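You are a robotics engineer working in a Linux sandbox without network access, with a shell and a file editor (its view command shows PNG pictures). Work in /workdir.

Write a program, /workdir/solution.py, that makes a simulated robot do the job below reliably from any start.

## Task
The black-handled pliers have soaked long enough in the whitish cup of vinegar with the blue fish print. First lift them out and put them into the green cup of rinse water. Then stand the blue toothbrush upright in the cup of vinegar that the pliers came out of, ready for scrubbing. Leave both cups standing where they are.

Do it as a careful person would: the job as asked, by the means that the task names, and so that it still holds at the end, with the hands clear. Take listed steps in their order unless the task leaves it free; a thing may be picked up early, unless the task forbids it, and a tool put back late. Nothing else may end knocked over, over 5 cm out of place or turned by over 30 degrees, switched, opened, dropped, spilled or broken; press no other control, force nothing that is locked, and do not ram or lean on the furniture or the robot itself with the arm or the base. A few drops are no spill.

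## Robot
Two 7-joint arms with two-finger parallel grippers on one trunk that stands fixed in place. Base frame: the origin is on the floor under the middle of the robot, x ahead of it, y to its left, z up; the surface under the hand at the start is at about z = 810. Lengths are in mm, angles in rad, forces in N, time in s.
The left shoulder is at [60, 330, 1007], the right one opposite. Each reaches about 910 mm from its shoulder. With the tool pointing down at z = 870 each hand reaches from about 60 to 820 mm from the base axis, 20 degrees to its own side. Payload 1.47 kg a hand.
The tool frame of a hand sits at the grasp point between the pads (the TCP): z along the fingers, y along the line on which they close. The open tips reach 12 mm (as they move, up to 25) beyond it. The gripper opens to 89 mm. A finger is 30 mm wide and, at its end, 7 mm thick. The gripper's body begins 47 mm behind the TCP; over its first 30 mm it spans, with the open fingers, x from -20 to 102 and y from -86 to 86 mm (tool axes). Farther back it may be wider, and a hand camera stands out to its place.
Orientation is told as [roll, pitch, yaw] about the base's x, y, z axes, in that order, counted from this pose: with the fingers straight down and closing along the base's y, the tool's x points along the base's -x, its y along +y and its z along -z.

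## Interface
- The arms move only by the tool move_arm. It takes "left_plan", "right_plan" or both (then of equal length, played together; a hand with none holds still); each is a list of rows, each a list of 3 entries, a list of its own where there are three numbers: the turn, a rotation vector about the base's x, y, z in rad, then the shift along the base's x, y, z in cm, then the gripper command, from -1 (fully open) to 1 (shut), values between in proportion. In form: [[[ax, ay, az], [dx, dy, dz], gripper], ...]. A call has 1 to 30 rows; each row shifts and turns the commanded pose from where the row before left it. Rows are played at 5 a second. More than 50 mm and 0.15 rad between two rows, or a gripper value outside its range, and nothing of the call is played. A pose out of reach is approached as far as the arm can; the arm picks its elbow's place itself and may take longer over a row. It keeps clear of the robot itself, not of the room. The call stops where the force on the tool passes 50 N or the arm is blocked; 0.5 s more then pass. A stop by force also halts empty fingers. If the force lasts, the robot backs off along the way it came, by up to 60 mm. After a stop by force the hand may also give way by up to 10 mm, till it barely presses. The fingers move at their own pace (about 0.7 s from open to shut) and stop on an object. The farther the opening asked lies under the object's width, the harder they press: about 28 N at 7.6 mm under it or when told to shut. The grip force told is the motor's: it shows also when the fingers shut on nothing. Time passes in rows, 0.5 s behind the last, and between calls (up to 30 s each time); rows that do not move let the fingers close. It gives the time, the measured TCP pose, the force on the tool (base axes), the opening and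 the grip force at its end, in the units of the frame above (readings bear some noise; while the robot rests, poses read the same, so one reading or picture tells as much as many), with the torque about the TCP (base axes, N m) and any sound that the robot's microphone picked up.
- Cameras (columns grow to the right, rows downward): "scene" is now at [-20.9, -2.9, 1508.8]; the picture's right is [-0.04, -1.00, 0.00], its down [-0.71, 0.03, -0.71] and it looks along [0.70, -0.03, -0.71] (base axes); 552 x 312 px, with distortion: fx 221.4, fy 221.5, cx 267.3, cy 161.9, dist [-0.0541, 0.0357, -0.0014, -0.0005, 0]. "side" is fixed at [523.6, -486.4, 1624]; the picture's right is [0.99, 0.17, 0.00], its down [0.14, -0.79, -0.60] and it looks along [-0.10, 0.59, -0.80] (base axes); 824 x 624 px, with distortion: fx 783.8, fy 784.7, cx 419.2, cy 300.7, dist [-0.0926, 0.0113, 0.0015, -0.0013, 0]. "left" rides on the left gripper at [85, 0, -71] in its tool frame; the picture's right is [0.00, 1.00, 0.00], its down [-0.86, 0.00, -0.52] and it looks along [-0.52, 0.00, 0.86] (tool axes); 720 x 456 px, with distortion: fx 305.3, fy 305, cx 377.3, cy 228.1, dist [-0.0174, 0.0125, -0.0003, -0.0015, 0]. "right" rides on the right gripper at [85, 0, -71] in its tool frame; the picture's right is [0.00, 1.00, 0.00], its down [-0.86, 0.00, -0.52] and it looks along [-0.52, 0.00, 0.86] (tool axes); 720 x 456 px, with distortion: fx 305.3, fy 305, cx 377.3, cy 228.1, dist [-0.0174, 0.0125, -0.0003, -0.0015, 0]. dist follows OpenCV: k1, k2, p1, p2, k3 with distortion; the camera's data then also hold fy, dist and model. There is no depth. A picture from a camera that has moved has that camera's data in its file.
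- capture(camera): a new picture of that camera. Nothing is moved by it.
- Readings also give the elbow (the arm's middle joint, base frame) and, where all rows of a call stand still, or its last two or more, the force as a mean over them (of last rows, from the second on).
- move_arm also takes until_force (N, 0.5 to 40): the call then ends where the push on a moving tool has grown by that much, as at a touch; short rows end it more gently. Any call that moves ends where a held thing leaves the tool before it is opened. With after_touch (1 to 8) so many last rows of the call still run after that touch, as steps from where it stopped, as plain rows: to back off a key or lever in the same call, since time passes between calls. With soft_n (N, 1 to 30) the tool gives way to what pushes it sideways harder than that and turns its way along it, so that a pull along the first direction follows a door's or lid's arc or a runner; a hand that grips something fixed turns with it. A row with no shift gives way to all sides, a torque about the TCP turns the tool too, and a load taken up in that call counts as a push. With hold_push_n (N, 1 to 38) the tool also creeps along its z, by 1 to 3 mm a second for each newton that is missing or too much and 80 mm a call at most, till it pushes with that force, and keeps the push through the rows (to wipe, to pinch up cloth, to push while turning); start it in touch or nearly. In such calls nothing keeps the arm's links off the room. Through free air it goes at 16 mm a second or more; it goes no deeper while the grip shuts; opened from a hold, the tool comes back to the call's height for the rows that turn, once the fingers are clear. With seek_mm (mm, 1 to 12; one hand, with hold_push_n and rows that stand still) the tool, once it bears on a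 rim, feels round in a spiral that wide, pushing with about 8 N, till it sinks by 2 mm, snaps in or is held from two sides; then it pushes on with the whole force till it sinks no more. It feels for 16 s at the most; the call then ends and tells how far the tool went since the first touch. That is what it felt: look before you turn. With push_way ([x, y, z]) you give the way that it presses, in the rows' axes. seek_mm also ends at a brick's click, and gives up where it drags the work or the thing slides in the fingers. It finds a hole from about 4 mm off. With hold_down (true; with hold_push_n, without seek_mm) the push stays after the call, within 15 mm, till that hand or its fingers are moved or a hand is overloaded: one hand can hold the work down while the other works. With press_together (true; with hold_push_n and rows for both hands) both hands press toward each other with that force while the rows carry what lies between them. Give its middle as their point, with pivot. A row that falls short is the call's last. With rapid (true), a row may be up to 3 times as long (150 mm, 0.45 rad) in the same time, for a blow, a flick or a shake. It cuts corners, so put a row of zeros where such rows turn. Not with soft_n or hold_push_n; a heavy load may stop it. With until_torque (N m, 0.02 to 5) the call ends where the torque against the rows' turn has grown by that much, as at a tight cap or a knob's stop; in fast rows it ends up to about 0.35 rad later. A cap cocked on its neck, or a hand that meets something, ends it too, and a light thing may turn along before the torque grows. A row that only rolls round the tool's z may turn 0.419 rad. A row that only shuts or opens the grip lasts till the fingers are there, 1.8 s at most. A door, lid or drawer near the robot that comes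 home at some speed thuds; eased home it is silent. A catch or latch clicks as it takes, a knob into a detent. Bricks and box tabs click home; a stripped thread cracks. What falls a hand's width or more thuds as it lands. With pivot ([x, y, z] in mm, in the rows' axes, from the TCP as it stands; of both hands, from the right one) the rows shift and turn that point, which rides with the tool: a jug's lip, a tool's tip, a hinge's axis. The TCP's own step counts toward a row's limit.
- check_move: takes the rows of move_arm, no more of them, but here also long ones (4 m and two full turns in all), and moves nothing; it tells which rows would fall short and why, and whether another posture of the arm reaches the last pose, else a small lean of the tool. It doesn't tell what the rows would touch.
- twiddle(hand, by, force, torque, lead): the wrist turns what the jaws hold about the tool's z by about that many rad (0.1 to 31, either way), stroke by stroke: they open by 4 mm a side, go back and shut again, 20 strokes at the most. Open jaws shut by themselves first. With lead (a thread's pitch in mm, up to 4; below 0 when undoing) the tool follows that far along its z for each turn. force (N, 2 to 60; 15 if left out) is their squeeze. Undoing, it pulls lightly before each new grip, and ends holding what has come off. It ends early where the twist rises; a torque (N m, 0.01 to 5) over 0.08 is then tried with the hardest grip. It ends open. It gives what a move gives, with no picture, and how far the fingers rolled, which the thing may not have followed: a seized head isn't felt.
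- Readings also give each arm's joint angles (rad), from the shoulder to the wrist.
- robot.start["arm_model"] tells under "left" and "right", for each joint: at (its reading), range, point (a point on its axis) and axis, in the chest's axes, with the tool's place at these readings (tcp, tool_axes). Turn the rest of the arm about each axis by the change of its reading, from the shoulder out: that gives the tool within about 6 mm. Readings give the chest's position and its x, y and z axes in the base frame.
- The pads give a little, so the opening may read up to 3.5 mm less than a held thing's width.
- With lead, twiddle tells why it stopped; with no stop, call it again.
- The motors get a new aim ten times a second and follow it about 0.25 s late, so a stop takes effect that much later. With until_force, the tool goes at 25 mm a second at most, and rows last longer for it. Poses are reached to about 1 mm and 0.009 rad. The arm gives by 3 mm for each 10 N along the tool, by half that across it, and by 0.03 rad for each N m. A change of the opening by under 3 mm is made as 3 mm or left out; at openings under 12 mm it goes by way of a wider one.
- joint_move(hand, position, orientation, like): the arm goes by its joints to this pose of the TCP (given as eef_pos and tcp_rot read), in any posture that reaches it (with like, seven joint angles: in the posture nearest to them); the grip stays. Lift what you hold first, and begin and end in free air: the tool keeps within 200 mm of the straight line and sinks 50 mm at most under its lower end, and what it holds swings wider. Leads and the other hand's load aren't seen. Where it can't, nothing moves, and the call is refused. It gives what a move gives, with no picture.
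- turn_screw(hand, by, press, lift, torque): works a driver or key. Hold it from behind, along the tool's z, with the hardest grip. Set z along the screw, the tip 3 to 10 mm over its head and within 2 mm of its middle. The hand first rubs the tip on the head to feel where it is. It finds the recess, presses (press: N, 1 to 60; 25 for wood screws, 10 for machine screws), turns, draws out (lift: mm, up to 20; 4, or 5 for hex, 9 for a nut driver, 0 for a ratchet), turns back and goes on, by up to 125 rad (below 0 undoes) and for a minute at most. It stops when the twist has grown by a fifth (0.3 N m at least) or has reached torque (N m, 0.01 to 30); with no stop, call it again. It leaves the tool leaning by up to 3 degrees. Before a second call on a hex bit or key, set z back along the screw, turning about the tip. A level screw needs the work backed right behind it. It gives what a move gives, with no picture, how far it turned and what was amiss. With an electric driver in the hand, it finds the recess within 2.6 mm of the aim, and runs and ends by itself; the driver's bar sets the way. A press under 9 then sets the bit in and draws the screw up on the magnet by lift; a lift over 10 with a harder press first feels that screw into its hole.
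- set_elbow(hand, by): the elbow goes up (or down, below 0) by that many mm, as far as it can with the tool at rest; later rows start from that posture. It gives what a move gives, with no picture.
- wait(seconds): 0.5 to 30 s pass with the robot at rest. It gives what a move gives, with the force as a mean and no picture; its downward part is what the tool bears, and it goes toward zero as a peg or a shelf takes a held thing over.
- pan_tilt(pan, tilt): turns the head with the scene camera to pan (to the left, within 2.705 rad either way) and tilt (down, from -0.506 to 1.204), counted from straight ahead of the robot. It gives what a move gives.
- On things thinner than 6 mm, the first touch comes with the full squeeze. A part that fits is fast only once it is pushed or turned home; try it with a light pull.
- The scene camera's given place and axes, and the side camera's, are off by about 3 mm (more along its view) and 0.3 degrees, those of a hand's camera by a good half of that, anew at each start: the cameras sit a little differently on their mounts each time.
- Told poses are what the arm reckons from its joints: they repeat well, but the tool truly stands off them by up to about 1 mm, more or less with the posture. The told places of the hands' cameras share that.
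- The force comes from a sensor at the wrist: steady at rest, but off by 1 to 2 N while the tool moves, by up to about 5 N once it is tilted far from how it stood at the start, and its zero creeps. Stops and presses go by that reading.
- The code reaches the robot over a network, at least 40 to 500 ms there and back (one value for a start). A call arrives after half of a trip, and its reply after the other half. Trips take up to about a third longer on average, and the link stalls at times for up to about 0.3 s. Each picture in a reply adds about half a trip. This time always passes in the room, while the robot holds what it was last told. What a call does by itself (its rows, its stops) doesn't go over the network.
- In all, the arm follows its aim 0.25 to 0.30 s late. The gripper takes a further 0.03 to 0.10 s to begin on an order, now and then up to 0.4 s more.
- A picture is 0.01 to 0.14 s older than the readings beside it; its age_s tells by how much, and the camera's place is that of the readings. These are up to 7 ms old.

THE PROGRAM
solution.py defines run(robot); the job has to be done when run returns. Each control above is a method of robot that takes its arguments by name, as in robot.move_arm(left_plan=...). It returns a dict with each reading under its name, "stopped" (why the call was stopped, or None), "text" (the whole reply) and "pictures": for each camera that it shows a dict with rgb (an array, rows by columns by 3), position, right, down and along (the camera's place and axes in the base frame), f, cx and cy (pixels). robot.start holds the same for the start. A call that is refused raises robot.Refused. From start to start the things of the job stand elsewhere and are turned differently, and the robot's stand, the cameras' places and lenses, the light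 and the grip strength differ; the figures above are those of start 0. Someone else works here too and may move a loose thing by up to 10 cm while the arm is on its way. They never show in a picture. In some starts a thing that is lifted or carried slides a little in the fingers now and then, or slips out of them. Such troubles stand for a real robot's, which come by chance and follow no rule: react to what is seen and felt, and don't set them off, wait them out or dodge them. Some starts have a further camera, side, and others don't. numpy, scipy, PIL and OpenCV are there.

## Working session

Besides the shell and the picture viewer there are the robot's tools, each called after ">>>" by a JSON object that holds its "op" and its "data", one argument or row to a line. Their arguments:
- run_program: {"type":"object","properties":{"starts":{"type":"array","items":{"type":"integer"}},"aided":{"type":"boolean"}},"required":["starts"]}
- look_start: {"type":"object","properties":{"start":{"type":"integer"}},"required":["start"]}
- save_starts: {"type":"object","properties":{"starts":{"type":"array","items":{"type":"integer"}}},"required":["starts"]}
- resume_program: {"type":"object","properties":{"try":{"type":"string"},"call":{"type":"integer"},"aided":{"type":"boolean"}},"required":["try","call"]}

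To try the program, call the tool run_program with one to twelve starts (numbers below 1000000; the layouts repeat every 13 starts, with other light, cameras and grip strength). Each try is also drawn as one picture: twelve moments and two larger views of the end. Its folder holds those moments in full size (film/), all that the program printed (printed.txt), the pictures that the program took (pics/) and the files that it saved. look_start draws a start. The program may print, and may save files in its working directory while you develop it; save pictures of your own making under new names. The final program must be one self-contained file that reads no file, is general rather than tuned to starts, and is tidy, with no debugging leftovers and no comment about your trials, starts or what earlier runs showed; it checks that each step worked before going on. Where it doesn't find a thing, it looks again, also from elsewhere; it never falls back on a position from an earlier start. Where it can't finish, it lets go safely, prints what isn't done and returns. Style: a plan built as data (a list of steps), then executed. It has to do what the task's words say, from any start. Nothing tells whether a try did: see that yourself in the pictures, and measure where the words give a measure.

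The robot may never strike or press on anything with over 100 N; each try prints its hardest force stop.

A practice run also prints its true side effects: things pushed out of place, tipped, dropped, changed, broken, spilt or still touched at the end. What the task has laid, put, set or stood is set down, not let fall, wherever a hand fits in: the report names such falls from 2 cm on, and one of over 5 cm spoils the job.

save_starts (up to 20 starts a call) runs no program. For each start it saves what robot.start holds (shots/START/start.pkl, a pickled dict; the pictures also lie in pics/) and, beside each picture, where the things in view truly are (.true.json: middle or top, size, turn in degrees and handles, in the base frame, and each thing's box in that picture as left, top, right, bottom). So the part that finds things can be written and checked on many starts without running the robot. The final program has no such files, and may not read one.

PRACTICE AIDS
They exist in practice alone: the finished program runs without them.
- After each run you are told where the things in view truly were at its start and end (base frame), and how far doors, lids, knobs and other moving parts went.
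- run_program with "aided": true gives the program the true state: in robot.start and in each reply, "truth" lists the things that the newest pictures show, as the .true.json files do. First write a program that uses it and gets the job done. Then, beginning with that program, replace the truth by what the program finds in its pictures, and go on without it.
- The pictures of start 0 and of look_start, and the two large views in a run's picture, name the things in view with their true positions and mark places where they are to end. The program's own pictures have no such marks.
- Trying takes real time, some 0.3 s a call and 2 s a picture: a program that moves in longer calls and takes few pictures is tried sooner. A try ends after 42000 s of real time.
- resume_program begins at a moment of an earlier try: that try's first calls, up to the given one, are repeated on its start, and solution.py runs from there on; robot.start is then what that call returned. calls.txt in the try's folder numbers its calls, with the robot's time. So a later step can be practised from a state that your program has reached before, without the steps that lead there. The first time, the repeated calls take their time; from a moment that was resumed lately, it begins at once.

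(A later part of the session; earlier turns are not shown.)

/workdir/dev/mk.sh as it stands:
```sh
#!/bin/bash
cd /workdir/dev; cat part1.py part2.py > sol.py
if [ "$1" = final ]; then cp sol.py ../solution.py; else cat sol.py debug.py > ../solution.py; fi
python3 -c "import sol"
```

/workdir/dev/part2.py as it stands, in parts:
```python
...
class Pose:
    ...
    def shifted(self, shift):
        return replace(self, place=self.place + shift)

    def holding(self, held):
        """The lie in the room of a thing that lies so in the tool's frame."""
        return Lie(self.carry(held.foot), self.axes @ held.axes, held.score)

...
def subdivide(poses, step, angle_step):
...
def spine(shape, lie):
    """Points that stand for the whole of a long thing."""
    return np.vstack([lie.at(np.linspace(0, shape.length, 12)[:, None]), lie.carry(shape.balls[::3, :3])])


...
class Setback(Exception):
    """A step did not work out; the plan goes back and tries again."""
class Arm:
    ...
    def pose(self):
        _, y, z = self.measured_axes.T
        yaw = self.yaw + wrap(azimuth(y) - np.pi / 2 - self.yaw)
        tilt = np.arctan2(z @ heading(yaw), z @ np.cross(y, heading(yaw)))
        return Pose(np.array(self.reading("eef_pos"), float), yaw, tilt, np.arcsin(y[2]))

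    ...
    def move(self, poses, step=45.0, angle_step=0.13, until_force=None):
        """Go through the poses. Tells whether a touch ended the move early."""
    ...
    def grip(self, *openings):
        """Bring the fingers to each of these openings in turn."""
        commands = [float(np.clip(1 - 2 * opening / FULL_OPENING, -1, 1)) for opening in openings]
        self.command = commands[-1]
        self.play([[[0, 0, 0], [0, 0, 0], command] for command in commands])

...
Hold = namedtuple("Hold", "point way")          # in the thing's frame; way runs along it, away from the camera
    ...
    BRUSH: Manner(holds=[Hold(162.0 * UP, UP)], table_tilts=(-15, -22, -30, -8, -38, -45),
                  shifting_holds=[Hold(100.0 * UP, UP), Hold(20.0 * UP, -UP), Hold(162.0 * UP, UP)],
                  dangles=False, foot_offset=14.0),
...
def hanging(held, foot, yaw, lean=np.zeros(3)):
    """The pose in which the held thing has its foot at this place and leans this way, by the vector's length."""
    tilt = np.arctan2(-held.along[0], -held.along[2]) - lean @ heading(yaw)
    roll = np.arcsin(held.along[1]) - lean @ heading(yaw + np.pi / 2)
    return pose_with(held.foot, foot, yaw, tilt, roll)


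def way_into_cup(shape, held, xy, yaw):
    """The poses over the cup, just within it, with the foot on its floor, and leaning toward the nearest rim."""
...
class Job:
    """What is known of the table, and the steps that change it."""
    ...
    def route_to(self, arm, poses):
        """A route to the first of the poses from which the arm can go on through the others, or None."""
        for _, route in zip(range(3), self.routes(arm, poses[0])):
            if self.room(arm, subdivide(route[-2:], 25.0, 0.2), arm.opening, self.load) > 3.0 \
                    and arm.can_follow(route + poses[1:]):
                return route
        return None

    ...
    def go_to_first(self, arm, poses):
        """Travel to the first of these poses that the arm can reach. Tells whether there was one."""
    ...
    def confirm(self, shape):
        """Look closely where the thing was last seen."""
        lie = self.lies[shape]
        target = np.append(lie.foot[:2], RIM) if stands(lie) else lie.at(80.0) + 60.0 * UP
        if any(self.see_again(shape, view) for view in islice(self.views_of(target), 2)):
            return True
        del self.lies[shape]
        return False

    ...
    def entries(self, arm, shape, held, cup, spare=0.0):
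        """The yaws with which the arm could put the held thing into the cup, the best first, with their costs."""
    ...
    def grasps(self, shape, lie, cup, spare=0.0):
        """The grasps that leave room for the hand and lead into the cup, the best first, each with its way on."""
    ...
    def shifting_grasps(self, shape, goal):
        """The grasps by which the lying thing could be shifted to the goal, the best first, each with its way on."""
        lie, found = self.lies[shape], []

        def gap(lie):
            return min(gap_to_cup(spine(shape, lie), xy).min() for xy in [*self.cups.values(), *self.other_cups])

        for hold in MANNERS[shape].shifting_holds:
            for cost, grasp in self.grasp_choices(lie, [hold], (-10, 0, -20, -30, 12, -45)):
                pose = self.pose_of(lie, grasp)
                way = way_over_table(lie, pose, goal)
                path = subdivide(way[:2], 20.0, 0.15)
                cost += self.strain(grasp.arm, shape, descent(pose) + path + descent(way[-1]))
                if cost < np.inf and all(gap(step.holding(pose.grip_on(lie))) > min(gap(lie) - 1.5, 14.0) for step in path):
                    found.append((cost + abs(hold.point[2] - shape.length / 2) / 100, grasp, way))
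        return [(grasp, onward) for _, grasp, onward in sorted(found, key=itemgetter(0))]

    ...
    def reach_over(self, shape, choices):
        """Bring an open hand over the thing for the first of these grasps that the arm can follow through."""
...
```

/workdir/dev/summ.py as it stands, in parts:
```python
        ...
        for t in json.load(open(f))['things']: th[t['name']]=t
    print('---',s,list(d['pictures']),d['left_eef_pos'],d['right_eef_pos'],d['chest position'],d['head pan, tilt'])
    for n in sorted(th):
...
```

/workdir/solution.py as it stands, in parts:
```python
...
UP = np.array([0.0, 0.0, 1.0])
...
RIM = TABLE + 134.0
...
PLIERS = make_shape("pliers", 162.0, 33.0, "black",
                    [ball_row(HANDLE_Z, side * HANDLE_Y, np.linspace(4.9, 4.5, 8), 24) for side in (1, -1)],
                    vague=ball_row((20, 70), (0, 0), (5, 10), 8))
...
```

View /workdir/runs/019_start26/film.png

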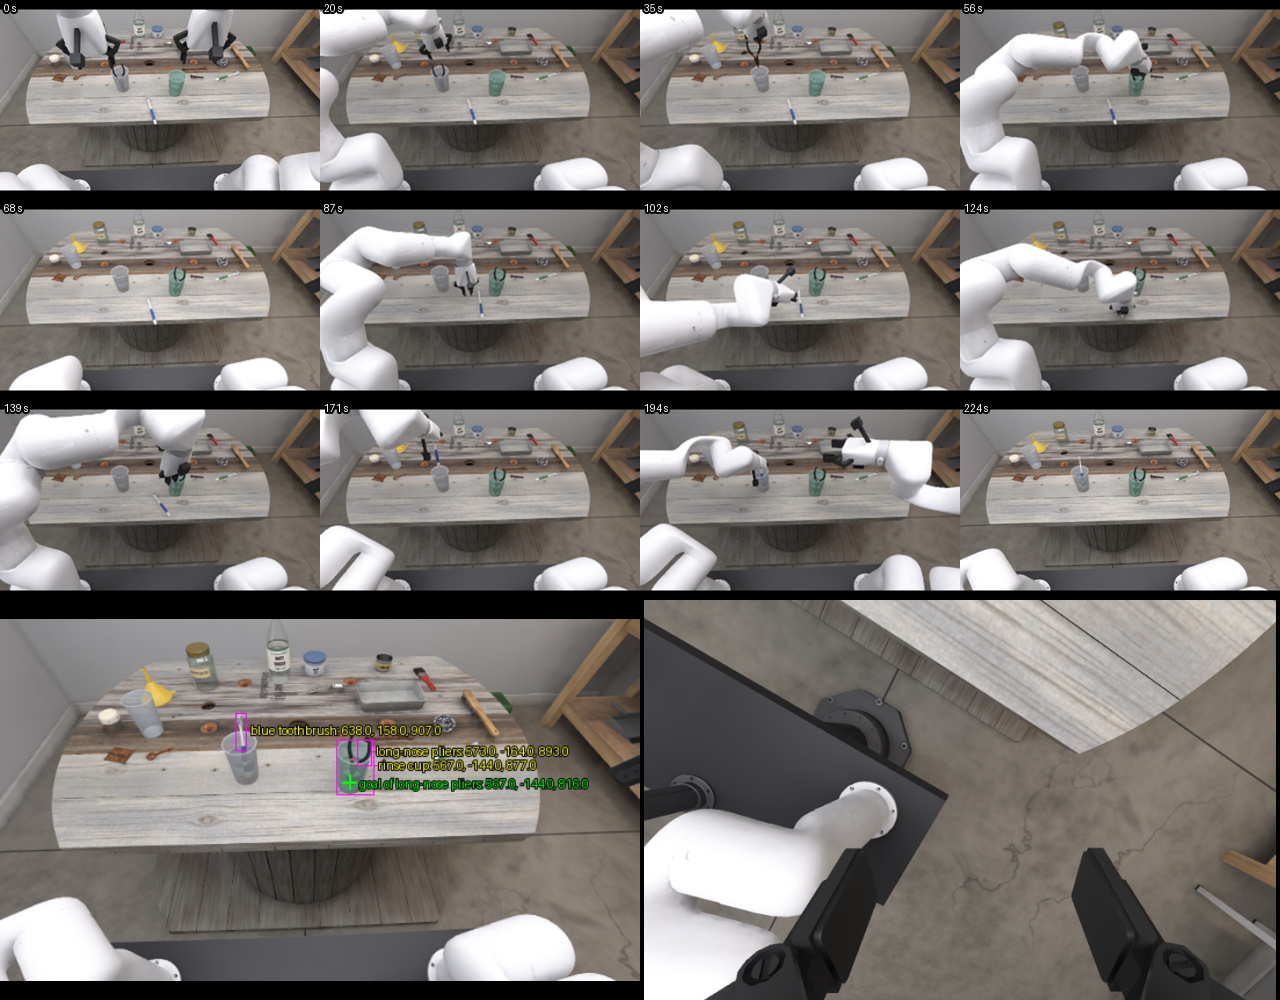

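```bash
cd /workdir/dev; python3 - <<'E'
def rep(a,b):
    global s
    assert s.count(a)==1,(s.count(a),a)
    s=s.replace(a,b)
s=open('part2.py').read()
rep('''        lie = self.lies[shape]
        if not self.reach_over(shape, self.grasps(shape, lie, cup)[:16]):
            self.cramped = True
            raise''','''        self.cramped = not self.reach_over(shape, self.grasps(shape, self.lies[shape], cup)[:16])
        if self.cramped:
            raise''')
rep('''shifting_holds=[Hold(100.0 * UP, UP), Hold(20.0 * UP, -UP), Hold(162.0 * UP, UP)],''',
    '''shifting_holds=[Hold(abs(z) * UP, np.sign(z) * UP) for z in (162.0, 130.0, 100.0, 70.0, -50.0, -20.0)],''')
rep('''(-10, 0, -20, -30, 12, -45)''','''(-10, 0, -20, -30, 12, -45, 24)''')
open('part2.py','w').write(s)
E
cat > fault.py <<'E'

FAULT = __FAULT__
_carry = Job.carry
_done = set()
def _faulty(job, shape, cup):
    if shape.name in FAULT and shape.name not in _done:
        _done.add(shape.name); arm = job.arm
        rng = np.random.default_rng(int(abs(job.robot.start['left_eef_pos'][0]) * 10))
        yaw = job.entries(arm, shape, job.held, cup)[0][1]
        route = job.route_to(arm, way_into_cup(shape, job.held, job.cups[cup], yaw))
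        path = subdivide([arm.pose] + route, 20.0, 0.1)
        far = [i for i, p in enumerate(path) if min(np.linalg.norm(spine(shape, p.holding(job.held))[:, :2] - xy, axis=1).min() for xy in job.cups.values()) > 60]
        if shape is PLIERS:
            v = job.cups['vinegar']
            for _ in range(500):
                xy = v + rng.uniform(-200, 200, 2)
                if 470 < xy[0] < 640 and min(np.linalg.norm(xy - c) for c in job.cups.values()) > 150: break
            goal = hanging(job.held, np.append(xy, RIM + 25), arm.pose.yaw + rng.uniform(-0.5, 0.5))
            job.go_to_first(arm, [goal]); arm.move([goal.shifted(-FAULT[shape.name] * UP)])
        else:
            arm.move(path[:far[int(rng.uniform(0.4, 1) * len(far))] + 1])
        arm.grip(30.0, 30.0, 30.0); arm.grip(0.0)
        raise Setback('forced drop')
    _carry(job, shape, cup)
Job.carry = _faulty
E
cat > mkf.sh <<'E'
#!/bin/bash
cd /workdir/dev; ./mk.sh; sed "s/__FAULT__/$1/" fault.py >> ../solution.py
E
chmod +x mkf.sh; ./mkf.sh "{'pliers':100.0,'toothbrush':0}"; OMP_NUM_THREADS=1 python3 mc.py 40 230 120 | cut -c1-200
```

```text
0 {'direct': 28, 'shift': 12, 'hold50': 1, 'hold70': 5, 'hold100': 2, 'hold20': 1, 'hold130': 1, 'hold162': 2} worst 1s
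1 {'shift': 5, 'hold20': 3, 'direct': 35, 'hold50': 1, 'hold70': 1} worst 2s
2 {'direct': 32, 'shift': 7, 'hold100': 2, 'fail': 1, 'hold20': 1, 'hold70': 4} worst 24s
  fail mid [511.4 118.3 815. ] az -144 goals 40 cups {'vinegar': array([630., 197.]), 'rinse': array([464.,  18.])}
3 {'direct': 33, 'shift': 7, 'hold50': 1, 'hold70': 4, 'hold130': 1, 'hold100': 1} worst 1s
4 {'direct': 36, 'shift': 4, 'hold100': 2, 'hold70': 1, 'hold20': 1} worst 1s
5 {'shift': 8, 'hold20': 4, 'direct': 32, 'hold50': 2, 'hold100': 1, 'hold70': 1} worst 1s
6 {'direct': 32, 'shift': 8, 'hold100': 5, 'hold20': 1, 'hold70': 2} worst 1s
7 {'direct': 37, 'shift': 3, 'hold100': 3} worst 1s
8 {'shift': 8, 'hold100': 3, 'hold130': 1, 'direct': 32, 'hold50': 3, 'hold70': 1} worst 1s
9 {'direct': 34, 'shift': 5, 'hold50': 1, 'hold100': 2, 'fail': 1, 'hold70': 1, 'hold20': 1} worst 17s
  fail mid [693.4  87.4 815. ] az -95 goals 40 cups {'vinegar': array([748., 110.]), 'rinse': array([ 674., -112.])}
10 {'direct': 35, 'shift': 5, 'hold70': 1, 'hold100': 1, 'hold20': 2, 'hold50': 1} worst 1s
11 {'direct': 38, 'shift': 2, 'hold100': 1, 'hold20': 1} worst 0s
12 {'direct': 35, 'shift': 5, 'hold50': 1, 'hold100': 2, 'hold20': 1, 'hold70': 1} worst 1s
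```

>>> {"op": "run_program", "data": {
  "starts": [27,29,33,37],
  "aided": true
}}

```text
start 27: the program ran to its end; ended at 346 s after 222 calls; force stops 0; side effects: none; picture: runs/020_start27/film.png
truly, at the start (base frame, mm): long-nose pliers middle [741.0, 72.0, 889.0], turned -155.0 degrees; rinse cup middle [492.0, -301.0, 877.0], turned 39.0 degrees; blue toothbrush middle [634.0, 214.0, 818.0], turned -105.0 degrees; soak cup top [730.0, 78.0, 814.0], turned -90.0 degrees
truly, at the end (base frame, mm): long-nose pliers middle [509.0, -291.0, 893.0], turned 174.0 degrees; rinse cup middle [492.0, -301.0, 877.0], turned 40.0 degrees; blue toothbrush middle [759.0, 83.0, 907.0], turned 13.0 degrees; soak cup top [730.0, 78.0, 814.0], turned -90.0 degrees; pliers handle middle [509.0, -317.0, 897.0], turned to 0.2 degrees (shut 0.0, open 42.0)
truly, parts that move: pliers handle turns from 0 (shut) to 42 (open) degrees: -0 at the start, -0 to 0.2 on the way, 0.2 at the end
carry the pliers over the rinse cup: forced drop
lift the toothbrush: the left arm was stopped: stopped in row 3 (left hand): the held thing left the tool; the commanded pose is now the measured one
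carry the toothbrush over the vinegar cup: forced drop
reach over the toothbrush: no grasp of the toothbrush is in reach
The pliers are in the rinse cup and the toothbrush stands in the vinegar cup.

start 29: the program ran to its end; ended at 285 s after 172 calls; force stops 0; side effects: none; picture: runs/020_start29/film.png
truly, at the start (base frame, mm): long-nose pliers middle [691.0, 158.0, 889.0], turned -155.0 degrees; rinse cup middle [636.0, -36.0, 877.0], turned 148.0 degrees; blue toothbrush middle [513.0, 250.0, 818.0], turned 7.0 degrees; soak cup top [680.0, 164.0, 814.0], turned -90.0 degrees
truly, at the end (base frame, mm): long-nose pliers middle [645.0, -18.0, 892.0], turned 160.0 degrees; rinse cup middle [636.0, -36.0, 877.0], turned 148.0 degrees; blue toothbrush middle [719.0, 133.0, 907.0], turned -1.0 degrees; soak cup top [690.0, 135.0, 814.0], turned -111.0 degrees
truly, parts that move: pliers handle turns from 0 (shut) to 42 (open) degrees: -0 at the start, -0 to 0.3 on the way, 0.3 at the end; dial turns from 0 (shut) to 355 (open) degrees: 0 at the start, 0 to 0 on the way, 0 at the end
carry the pliers over the rinse cup: forced drop
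carry the toothbrush over the vinegar cup: forced drop
reach over the toothbrush: no grasp of the toothbrush is in reach
The pliers are in the rinse cup and the toothbrush stands in the vinegar cup.

start 33: the program ran to its end; ended at 194 s after 118 calls; force stops 0; side effects: pliers was dropped, not set down; picture: runs/020_start33/film.png
truly, at the start (base frame, mm): long-nose pliers middle [612.0, 54.0, 889.0], turned -155.0 degrees; rinse cup middle [446.0, -38.0, 877.0], turned 35.0 degrees; blue toothbrush middle [473.0, 270.0, 818.0], turned 34.0 degrees; pliers handle middle [603.0, 78.0, 893.0], turned to -0.0 degrees (shut 0.0, open 42.0); fish print cup middle [601.0, 60.0, 877.0], turned -90.0 degrees
truly, at the end (base frame, mm): long-nose pliers middle [596.0, 181.0, 815.0], turned 95.0 degrees; rinse cup middle [446.0, -38.0, 877.0], turned 35.0 degrees; blue toothbrush middle [473.0, 270.0, 818.0], turned 34.0 degrees; soak cup top [610.0, 47.0, 814.0], turned -77.0 degrees
truly, parts that move: pliers handle turns from 0 (shut) to 42 (open) degrees: -0 at the start, -0 to 0.1 on the way, -0 at the end; dial turns from 0 (shut) to 355 (open) degrees: 0 at the start, 0 to 0 on the way, 0 at the end
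carry the pliers over the rinse cup: forced drop
grasp the pliers: the left arm fell short of its pose
grasp the pliers: the left arm fell short of its pose
grasp the pliers: the left arm fell short of its pose
grasp the pliers: the left arm fell short of its pose
grasp the pliers: the left arm fell short of its pose
grasp the pliers: the left arm fell short of its pose
grasp the pliers: the left arm fell short of its pose
grasp the pliers: the left arm fell short of its pose
Not done: grasp the pliers; lift the pliers; carry the pliers over the rinse cup; lower the pliers into the rinse cup; let go of the pliers; check the pliers in the rinse cup; find the toothbrush; make room round the toothbrush; reach over the toothbrush; grasp the toothbrush; lift the toothbrush; carry the toothbrush over the vinegar cup; lower the toothbrush into the vinegar cup; let go of the toothbrush; check the toothbrush in the vinegar cup; check the pliers once more; take the hands clear

start 37: the program ran to its end; ended at 283 s after 181 calls; force stops 0; side effects: none; picture: runs/020_start37/film.png
truly, at the start (base frame, mm): long-nose pliers middle [659.0, 154.0, 889.0], turned -155.0 degrees; rinse cup middle [518.0, -86.0, 877.0], turned 87.0 degrees; blue toothbrush middle [477.0, 289.0, 818.0], turned 52.0 degrees; soak cup top [648.0, 160.0, 814.0], turned -90.0 degrees; pliers handle middle [650.0, 178.0, 893.0], turned to -0.0 degrees (shut 0.0, open 42.0); fish print cup middle [648.0, 160.0, 877.0], turned -90.0 degrees
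truly, at the end (base frame, mm): long-nose pliers middle [530.0, -100.0, 892.0], turned 159.0 degrees; rinse cup middle [518.0, -86.0, 877.0], turned 87.0 degrees; blue toothbrush middle [676.0, 161.0, 907.0], turned 2.0 degrees; soak cup top [648.0, 160.0, 814.0], turned -90.0 degrees
truly, parts that move: pliers handle turns from 0 (shut) to 42 (open) degrees: -0 at the start, -0 to 0.3 on the way, 0.3 at the end; dial turns from 0 (shut) to 355 (open) degrees: 0 at the start, 0 to 0 on the way, 0 at the end
carry the pliers over the rinse cup: forced drop
carry the toothbrush over the vinegar cup: forced drop
reach over the toothbrush: no grasp of the toothbrush is in reach
The pliers are in the rinse cup and the toothbrush stands in the vinegar cup.
```

```bash
cd /workdir/dev; ls; wc -l part1.py part2.py; cat mk.sh; cat part1.py
```

```text
base.py
cal2.py
calib.py
carve.py
cue1.py
cue2.py
debug.py
ev_cup.py
ev_held.py
ev_rim.py
ev_rim2.py
exp1.py
exp2.py
fault.py
hand.py
m1.png
m2.png
m3.py
mc.py
meas.py
mk.sh
mkf.sh
mock.py
mont.py
ov.py
part1.py
part1_v1.py
part1_v2.py
part1_v3.py
part2.py
part2_v1.py
part2_v2.py
part2_v3.py
runpic.py
sol.py
summ.py
t1a.txt
t1b.txt
test1.py
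test2.py
top.py
top2.py
view.py
xgrip.py
  446 part1.py
  921 part2.py
 1367 total
#!/bin/bash
cd /workdir/dev; cat part1.py part2.py > sol.py
if [ "$1" = final ]; then cp sol.py ../solution.py; else cat sol.py debug.py > ../solution.py; fi
python3 -c "import sol"
"""Move the pliers from the vinegar cup to the rinse cup, then stand the blue toothbrush in the vinegar.

Lengths are in mm, angles in rad, and places in the robot's base frame unless a name says otherwise.
"""
from collections import Counter, namedtuple
from contextlib import suppress
from dataclasses import dataclass, replace
from itertools import chain, islice, product
from operator import itemgetter

import cv2
import numpy as np
from scipy.ndimage import map_coordinates
from scipy.optimize import least_squares, minimize
from scipy.spatial.transform import Rotation

DEG = np.pi / 180
UP = np.array([0.0, 0.0, 1.0])

# ---------------------------------------------------------------- the things and the robot

TABLE = 810.0
WORK_AREA = (220.0, 960.0, -560.0, 600.0)       # x from, x to, y from, y to
RIM = TABLE + 134.0
CUP_FLOOR = TABLE + 4.0
RIM_RADIUS = 44.6                               # to the middle of the rim
FLOOR_RADIUS = 28.0

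TOOL_DOWN = np.diag([-1.0, 1.0, -1.0])          # the tool's axes at roll = pitch = yaw = 0
CAMERA_IN_TOOL = np.array([85.0, 0.0, -71.0])
CAMERA_AXES_IN_TOOL = np.array([[0.0, 1.0, 0.0], [-0.856, 0.0, -0.517], [-0.517, 0.0, 0.856]])
FULL_OPENING = 88.8
PAD_HALF_WIDTH = 15.0


@dataclass(frozen=True, eq=False)
class Shape:
    """A long thing, drawn as rows of balls: z runs from its foot to its top, y across its width."""
    name: str
    length: float
    half_width: float
    cue: str                                    # the colour by which it is told
    balls: np.ndarray                           # x, y, z, radius
    flanks: np.ndarray                          # points beside it, where that colour is absent
    vague: np.ndarray                           # balls over parts that may or may not show that colour


def ball_row(zs, ys, radii, count):
    z = np.linspace(zs[0], zs[-1], count)
    return np.c_[np.zeros(count), np.interp(z, zs, ys), z, np.interp(z, zs, radii)]


def make_shape(name, length, half_width, cue, rows, vague=np.zeros((0, 4))):
    balls = np.vstack(rows)
    beside = np.outer(balls[:, 3] + 5.0, [0, 1, 0])
    flanks = np.vstack([balls[:, :3] + beside, balls[:, :3] - beside])
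    return Shape(name, length, half_width, cue, balls, flanks, vague)


HANDLE_Z = (85, 95, 106, 117, 127, 137, 147, 158.3)
HANDLE_Y = np.array([13.8, 20.0, 25.7, 28.5, 29.1, 28.5, 26.8, 24.9])
PLIERS = make_shape("pliers", 162.0, 33.0, "black",
                    [ball_row(HANDLE_Z, side * HANDLE_Y, np.linspace(4.9, 4.5, 8), 24) for side in (1, -1)],
                    vague=ball_row((20, 70), (0, 0), (5, 10), 8))
BRUSH = make_shape("toothbrush", 188.0, 7.5, "blue",
                   [ball_row((29.5, 62, 80, 92), [0] * 4, (7.2, 7.4, 6.5, 5.2), 18)])

Cup = namedtuple("Cup", "xy green score")


@dataclass(frozen=True, eq=False)
class Lie:
    """How a long thing lies: its foot, its axes (columns), and how well that fits the pictures."""
    foot: np.ndarray
    axes: np.ndarray
    score: float = 0.0

    @property
    def along(self):
        return self.axes[:, 2]

    def at(self, distance):
        return self.foot + distance * self.along

    def carry(self, points):
        return points @ self.axes.T + self.foot


def unit(vector):
    return vector / np.linalg.norm(vector, axis=-1, keepdims=True)


def heading(angle):
    return np.stack([np.cos(angle), np.sin(angle), np.zeros_like(angle)], axis=-1)


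def azimuth(vector):
    return float(np.arctan2(vector[1], vector[0]))


def wrap(angle):
    return (angle + np.pi) % (2 * np.pi) - np.pi


def turn(vector):
    return Rotation.from_rotvec(vector).as_matrix()


def axes_from(along, across):
    """Right-handed axes with z along and y as near to across as can be."""
    z = unit(along)
    x = unit(np.cross(across, z))
    return np.stack([x, np.cross(z, x), z], axis=-1)


def fingertip(opening):
    """How far the fingertips reach beyond the TCP: they swing on 55 mm links."""
    return np.sqrt(55.0 ** 2 - (opening / 2 - 8.9) ** 2) - 30.0


# ---------------------------------------------------------------- pictures


class View:
    """A picture from a hand's camera, with the fingers left out."""

    def __init__(self, picture, opening, camera_shift=np.zeros(3)):
        self.axes = np.array([picture["right"], picture["down"], picture["along"]], float)
        self.place = np.array(picture["position"], float) + camera_shift @ self.axes
        self.focal = np.array([picture["f"], picture.get("fy", picture["f"])], float)
        self.middle = np.array([picture["cx"], picture["cy"]], float)
        self.dist = np.array(picture.get("dist", np.zeros(5)), float)
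        rgb = cv2.GaussianBlur(np.asarray(picture["rgb"], np.float32), (0, 0), 0.7)
        self.free = np.ones(rgb.shape[:2], np.float32)
        self.blank_fingers(opening, camera_shift)
        self.rgb = rgb / self.white_of(rgb[self.free > 0][::7])
        red, green, blue = np.moveaxis(self.rgb, 2, 0)
        total = red + green + blue + 0.15
        self.grey, level = self.rgb.mean(axis=2), self.rgb.max(axis=2)
        self.tone = self.grey + 1.5 * np.maximum(green - red, 0.0)      # both cups' rims are bright in this
        ground = cv2.morphologyEx(cv2.GaussianBlur(level, (0, 0), 2.0), cv2.MORPH_CLOSE, np.ones((41, 41), np.uint8))
        self.telling = {"black": self.free * (ground > 0.45), "blue": self.free}
        self.cues = {
            "black": np.clip((0.70 - level / (ground + 1e-3)) / 0.16, 0, 1),
            "blue": np.clip(((blue - (red + green) / 2) / total - 0.045) / 0.07, 0, 1),
            "green": np.clip((np.minimum(green - red, 3 * (green - blue) + 0.12) / total - 0.015) / 0.025, 0, 1),
            "bare": (cv2.medianBlur(self.rgb.min(axis=2), 5) > 0.77) * self.free,
        }

    @staticmethod
    def white_of(pixels):
        """The colour of the bright, plain parts of a picture, by which light and cast are evened out."""
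        level = pixels.mean(axis=1)
        low, high = np.percentile(level, [60, 97])
        return np.median(pixels[(level >= low) & (level <= high)], axis=0) + 1e-3

    def blank_fingers(self, opening, camera_shift):
        tip, inner = fingertip(opening), opening / 2
        pad = [(inner, tip), (inner + 7, tip), (inner + 7, tip - 50), (inner, tip - 50)]
        finger = [(inner + 6, tip - 3), (inner + 13, tip - 13), (inner + 14, tip - 50), (inner + 6, tip - 56)]
        links = [(inner + 4, tip - 39), (inner + 16, tip - 39), (inner + 50, tip - 70), (inner + 30, -60), (12, -50)]
        hidden = np.zeros(self.free.shape, np.uint8)
        for side, (half, outline) in product((1, -1), ((PAD_HALF_WIDTH, pad), (10.0, finger), (12.0, links))):
            corners = np.array([(x, side * y, z) for x in (-half, half) for y, z in outline])
            pixels = self.project_from_tool(corners, camera_shift)
            cv2.fillConvexPoly(hidden, cv2.convexHull(pixels.astype(np.int32)), 1)
        self.free[cv2.dilate(hidden, cv2.getStructuringElement(cv2.MORPH_ELLIPSE, (11, 11))) > 0] = 0

    def lens(self, points):
        xy = np.clip(points[..., :2] / np.maximum(points[..., 2:], 1e-3), -2.0, 2.0)
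        x, y = xy[..., 0], xy[..., 1]
        k1, k2, p1, p2, k3 = self.dist
        r2 = x * x + y * y
        bent = xy * (1 + r2 * (k1 + r2 * (k2 + r2 * k3)))[..., None]
        bent += np.stack([2 * p1 * x * y + p2 * (r2 + 2 * x * x), p1 * (r2 + 2 * y * y) + 2 * p2 * x * y], axis=-1)
        return bent * self.focal + self.middle

    def project(self, points):
        return self.lens((points - self.place) @ self.axes.T)

    def project_from_tool(self, points, camera_shift):
        return self.lens((points - CAMERA_IN_TOOL) @ CAMERA_AXES_IN_TOOL.T - camera_shift)

    def pixels_per_mm(self, points):
        return self.focal[0] / np.maximum((points - self.place) @ self.axes[2], 20.0)

    def sample(self, image, points):
        """The image's values at these points of the room; zero outside the picture."""
        pixels = self.project(points)
        return map_coordinates(image, [pixels[..., 1], pixels[..., 0]], order=1)

    def shows(self, points):
        return self.sample(self.free, points) > 0.99


def simplex_search(cost, start, size):
    simplex = start + np.vstack([np.zeros(len(start)), size * np.eye(len(start))])
    return minimize(cost, start, method="Nelder-Mead", options={"initial_simplex": simplex, "xatol": 0.03}).x


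def measure_camera_shift(view, opening):
    """How far, in its own axes, the camera sits off its told place: found from the edges of the dark fingers."""
    tip, inner = fingertip(opening), opening / 2
    edge = [((-13.5, inner, tip - back), (-1, 0, 0)) for back in np.linspace(6, 40, 14)]
    edge += [((x, inner, tip - 2.0), (0, 0, 1)) for x in np.linspace(-9, 11, 10)]
    edge += [((13.5, inner + y, tip), (0.7, 0, 0.7)) for y in np.linspace(3, 7, 6)]
    points, outward = (np.vstack([part, np.multiply(part, (1, -1, 1))]) for part in zip(*edge))
    shift = np.zeros(3)
    for blur, gap in ((3.0, 2.5), (0.7, 0.8)):
        grey = cv2.GaussianBlur(np.minimum(view.grey, 0.55), (0, 0), blur)

        def cost(shift):
            pixels = view.project_from_tool(np.stack([points + gap * outward, points - gap * outward]), shift)
            outside, inside = map_coordinates(grey, [pixels[..., 1], pixels[..., 0]], order=1)
            return (inside - outside).mean() + 1e-4 * shift @ shift

        shift = simplex_search(cost, shift, 1.0)
    return shift


def plane_grid(area, height, step):
    x, y = np.meshgrid(np.arange(area[0], area[1], step), np.arange(area[2], area[3], step), indexing="ij")
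    return np.stack([x, y, np.full_like(x, height)], axis=-1)


def area_around(xy, reach):
    return xy[0] - reach, xy[0] + reach, xy[1] - reach, xy[1] + reach


def peaks(image, least, spacing, count):
    """The indices of the highest peaks of an image."""
    top = (image >= cv2.dilate(image, np.ones((spacing, spacing), np.uint8))) & (image > least)
    return sorted(zip(*np.nonzero(top)), key=lambda index: -image[index])[:count]


# ---------------------------------------------------------------- finding the cups

SPOKES = heading(np.linspace(0, 2 * np.pi, 90, endpoint=False))


def ring_votes(view, grid, step):
    """For each place of the grid, how well the picture's edges run round it at the rim's radius."""
    blur = max(0.5, 0.4 * step * float(np.median(view.pixels_per_mm(grid[::8, ::8]))))
    flat = view.sample(cv2.GaussianBlur(view.tone, (0, 0), min(blur, 3.0)), grid)
    shown = cv2.erode(view.shows(grid).astype(np.float32), np.ones((3, 3), np.uint8))
    dx, dy = np.gradient(flat)
    weight = shown / (dx * dx + dy * dy + 0.012 ** 2)
    half = int(RIM_RADIUS / step) + 4
    x, y = np.mgrid[-half:half + 1, -half:half + 1] * step
    band = np.exp(-0.5 * ((np.hypot(x, y) - RIM_RADIUS) / 2.0) ** 2)
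    band /= band.sum()
    angle = 2 * np.arctan2(y, x)
    pairs = (((dx * dx - dy * dy) * weight, band * np.cos(angle)), (2 * dx * dy * weight, band * np.sin(angle)))
    return sum(cv2.filter2D(image.astype(np.float32), -1, kernel, borderType=cv2.BORDER_CONSTANT)
               for image, kernel in pairs)


def fit_rim(view, xy):
    """The cup whose rim, a thin bright ring, lies near xy; None if too little of one shows."""
    scale = float(view.pixels_per_mm(np.append(xy, RIM)))
    tone = cv2.GaussianBlur(view.tone, (0, 0), max(0.4, 0.7 * scale))
    gap = max(3.5, 2.4 / scale)
    shown = view.shows(np.append(xy, RIM) + RIM_RADIUS * SPOKES)
    if shown.mean() < 0.45:
        return None

    def ridge(x):
        radii = RIM_RADIUS + x[2] + np.array([-gap, 0, gap])
        inside, ring, outside = view.sample(tone, np.append(x[:2], RIM) + radii[:, None, None] * SPOKES[shown])
        return np.tanh((ring - inside) / 0.08), np.tanh((ring - outside) / 0.08)

    def cost(x):
        inner, outer = ridge(x)
        return 0.01 * x[2] ** 2 - (inner + outer).mean()

    best = simplex_search(cost, np.append(xy, 0.0), 1.5)
    inner, outer = ridge(best)
    brim = np.append(best[:2], RIM) + (RIM_RADIUS - np.array([0.0, 3.0, 6.0]))[:, None, None] * SPOKES[shown]
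    green = float(view.sample(view.cues["green"], brim).mean()) > 0.35
    return Cup(best[:2], green, float((inner + outer).mean() / 2))


def find_cups(view, area):
    step = 1.5
    grid = plane_grid(np.array(area) + 55.0 * np.array([-1, 1, -1, 1]), RIM, step)
    votes = ring_votes(view, grid, step)
    cups = [fit_rim(view, grid[index][:2]) for index in peaks(votes, 0.2, 9, 8)]
    found = []
    for cup in sorted((cup for cup in cups if cup and cup.score > 0.42), key=lambda cup: -cup.score):
        if all(np.linalg.norm(cup.xy - other.xy) > 70 for other in found):
            found.append(cup)
    return found


# ---------------------------------------------------------------- finding the pliers and the toothbrush


def best_guesses(shape, views, feet, axes, count):
    """Of many guessed lies, the few that show the thing's colour on it and not beside it."""
    scores = np.zeros(len(feet))
    for view in views:
        blur = max(0.5, 1.5 * float(view.pixels_per_mm(feet.mean(axis=0) + 100 * axes[:, :, 2].mean(axis=0))))
        cue = cv2.GaussianBlur(view.cues[shape.cue] * view.telling[shape.cue], (0, 0), min(blur, 5.0))
        for points, weight in ((shape.balls[::2, :3], 1.0), (shape.flanks[::2], -0.7)):
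            scores += weight * view.sample(cue, np.einsum("nij,kj->nki", axes, points) + feet[:, None]).mean(axis=1)
    chosen = []
    for index in np.argsort(-scores)[:200]:
        guess = Lie(feet[index], axes[index])
        if all(np.abs(guess.carry(shape.balls[:, :3]) - other.carry(shape.balls[:, :3])).max() > 12
               for other in chosen):
            chosen.append(guess)
        if len(chosen) == count:
            break
    return chosen


def outline_depth(shape, lie, view, pixels):
    """How deep, in mm, each pixel lies within the thing's outline in the picture; negative outside."""
    centres = lie.carry(shape.balls[:, :3])
    offsets = (pixels[:, None, :] - view.project(centres)).astype(np.float32)
    distances = np.sqrt((offsets * offsets).sum(axis=2)) / view.pixels_per_mm(centres)
    return (shape.balls[:, 3] - distances).max(axis=1)


def pixels_near(shape, lie, view, margin):
    near = np.zeros(view.free.shape, np.uint8)
    for balls, extra, value in ((shape.balls, margin, 1), (shape.vague, 0.0, 0)):
        centres = lie.carry(balls[:, :3])
        for pixel, radius in zip(view.project(centres), (balls[:, 3] + extra) * view.pixels_per_mm(centres)):
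            cv2.circle(near, (int(pixel[0]), int(pixel[1])), int(radius) + 1, value, -1)
    rows, columns = np.nonzero(near * view.telling[shape.cue])
    keep = np.random.default_rng(0).permutation(len(rows))[:1200]
    return np.c_[columns[keep], rows[keep]].astype(float), view.cues[shape.cue][rows[keep], columns[keep]]


def fit_outline(shape, views, lie_of, spread, extra=None):
    """Lay the thing's outline over its colour. lie_of maps offsets, of about this spread, to a lie."""
    spread = np.array(spread, float)
    x = np.zeros(len(spread))
    for margin, softness in ((10.0, 1.8), (5.0, 0.7)):
        samples = [(view, *pixels_near(shape, lie_of(x * spread), view, margin)) for view in views]

        def drawn(lie):
            return [0.5 + 0.5 * np.tanh(outline_depth(shape, lie, view, pixels) / (2 * softness))
                    for view, pixels, _ in samples]

        def misfit(x):
            lie = lie_of(x * spread)
            parts = [(picture - cue) * 12 / np.sqrt(len(cue) + 1) for picture, (_, _, cue) in zip(drawn(lie), samples)]
            return np.concatenate(parts + [0.25 * x] + ([extra(lie)] if extra else []))

        def slopes(x):
            here = misfit(x)
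            return np.stack([(misfit(x + step) - here) / 0.01 for step in 0.01 * np.eye(len(x))], axis=1)

        x = least_squares(misfit, x, slopes, max_nfev=15, ftol=1e-3).x
    lie = lie_of(x * spread)
    scores = []
    for picture, (view, _, cue) in zip(drawn(lie), samples):
        shown = view.shows(lie.carry(shape.balls[:, :3])).mean()
        overlap = np.minimum(picture, cue).sum() / (np.maximum(picture, cue).sum() + 1e-6)
        scores.append(overlap * min(1.0, shown / 0.6))
    return replace(lie, score=float(min(scores)))


def nudged(lie, pivot, shift, twist):
    """The lie, turned about the pivot and shifted."""
    rotation = turn(twist)
    return Lie(pivot + shift + rotation @ (lie.foot - pivot), rotation @ lie.axes)


def best_of(lies, enough=0.74):
    best = Lie(np.zeros(3), np.eye(3))
    for lie in lies:
        best = max(best, lie, key=lambda lie: lie.score)
        if best.score > enough:
            break
    return best


def find_in_cup(shape, views, xy, expected=()):
    """The best lie of the thing standing on its foot in the cup at xy."""
    floor = np.append(xy, CUP_FLOOR)
    feet = np.vstack([np.zeros(3), 21.0 * heading(np.arange(8) * np.pi / 4)])
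    mouths = plane_grid((-40, 41, -40, 41), RIM - CUP_FLOOR, 5.0).reshape(-1, 3)
    spins = heading(np.arange(12) * np.pi / 12) if shape is PLIERS else heading(np.zeros(1))
    foot, mouth, spin = (array[index.ravel()] for array, index in
                         zip((feet, mouths, spins), np.indices((len(feet), len(mouths), len(spins)))))
    widest = np.max([np.linalg.norm((mouth + side * shape.half_width * spin)[:, :2], axis=1) for side in (1, -1)], axis=0)
    leans = (widest < RIM_RADIUS + 3) & (widest > RIM_RADIUS - 8)
    guesses = best_guesses(shape, views, floor + foot[leans], axes_from((mouth - foot)[leans], spin[leans]), 3)

    def standing(lie):
        mouth = lie.at((RIM - lie.foot[2]) / max(lie.along[2], 0.3))
        astray = np.linalg.norm([lie.foot[:2] - xy, mouth[:2] - xy], axis=1) - (FLOOR_RADIUS, RIM_RADIUS)
        return np.append(np.maximum(astray, 0.0), lie.foot[2] - CUP_FLOOR) / 4

    return best_of(fit_outline(shape, views, lambda x, guess=guess: nudged(guess, guess.at(120), x[:3], x[3:]),
                               [6, 6, 6, 0.12, 0.12, 0.2], standing) for guess in chain(expected, guesses))


def lying(middle, angle, distance):
    along = heading(angle)
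    return Lie(middle - distance * along, axes_from(along, np.cross(UP, along)))


def neck_contrast(view, lie):
    """How clearly a pale strip, the toothbrush's neck, runs on from the blue grip."""
    line = lie.at(np.arange(104.0, 176.0, 3.0)[:, None])
    middle, left, right = (view.sample(view.rgb[..., 2], line + y * lie.axes[:, 1]) for y in (0, 8.5, -8.5))
    shown = view.shows(line)
    return float(np.median((middle - np.maximum(left, right))[shown])) if shown.sum() > 5 else 0.0


def find_lying(shape, view, area):
    """The best lie of the thing flat on the table within the area."""
    step, height = 2.5, TABLE + 5.0
    centre = float(shape.balls[:, 2].mean())
    grid = plane_grid(np.array(area) + 60.0 * np.array([-1, 1, -1, 1]), height, step)
    cue = cv2.GaussianBlur(view.sample(view.cues[shape.cue] * view.telling[shape.cue], grid), (0, 0), 0.7)
    angles = np.arange(0, 2 * np.pi, np.pi / 24)
    votes = []
    for angle in angles:
        kernel = np.zeros((49, 49), np.float32)
        for points, weight in ((shape.balls[:, :3], 1.0), (shape.flanks, -1.0)):
            cells = np.round(lying(np.zeros(3), angle, centre).carry(points)[:, :2] / step).astype(int) + 24
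            np.add.at(kernel, tuple(cells.T), weight / len(points))
        votes.append(cv2.filter2D(cue, -1, kernel, borderType=cv2.BORDER_CONSTANT))
    votes = np.array(votes)
    lies = []
    for index in peaks(votes.max(axis=0), 0.3, 15, 3):
        angle = angles[votes[:, index[0], index[1]].argmax()]
        ends = [fit_outline(shape, [view],
                            lambda x, way=way: lying(grid[index] + (x[0], x[1], 0), way + x[2], centre), [12, 12, 0.2])
                for way in (angle, angle + np.pi)]
        lies.append(max(ends, key=lambda lie: lie.score + (neck_contrast(view, lie) if shape is BRUSH else 0)))
    return best_of(lies, 1.0)


def find_held(shape, views, expected, pivot, closing):
    """The best lie of a thing in the fingers, which may have slid, or swung about the closing line."""
    tries = [nudged(expected, pivot, np.zeros(3), swing * DEG * closing) for swing in range(-60, 61, 3)]
    guesses = best_guesses(shape, views, np.array([lie.foot for lie in tries]), np.array([lie.axes for lie in tries]), 1)
    frame = axes_from(expected.along, closing)
    return best_of(fit_outline(shape, views, lambda x, guess=guess: nudged(guess, pivot, frame @ x[:3], frame @ x[3:]),
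                               [0.7, 0.3, 1.5, 0.008, 0.2, 0.04]) for guess in [expected] + guesses)
```

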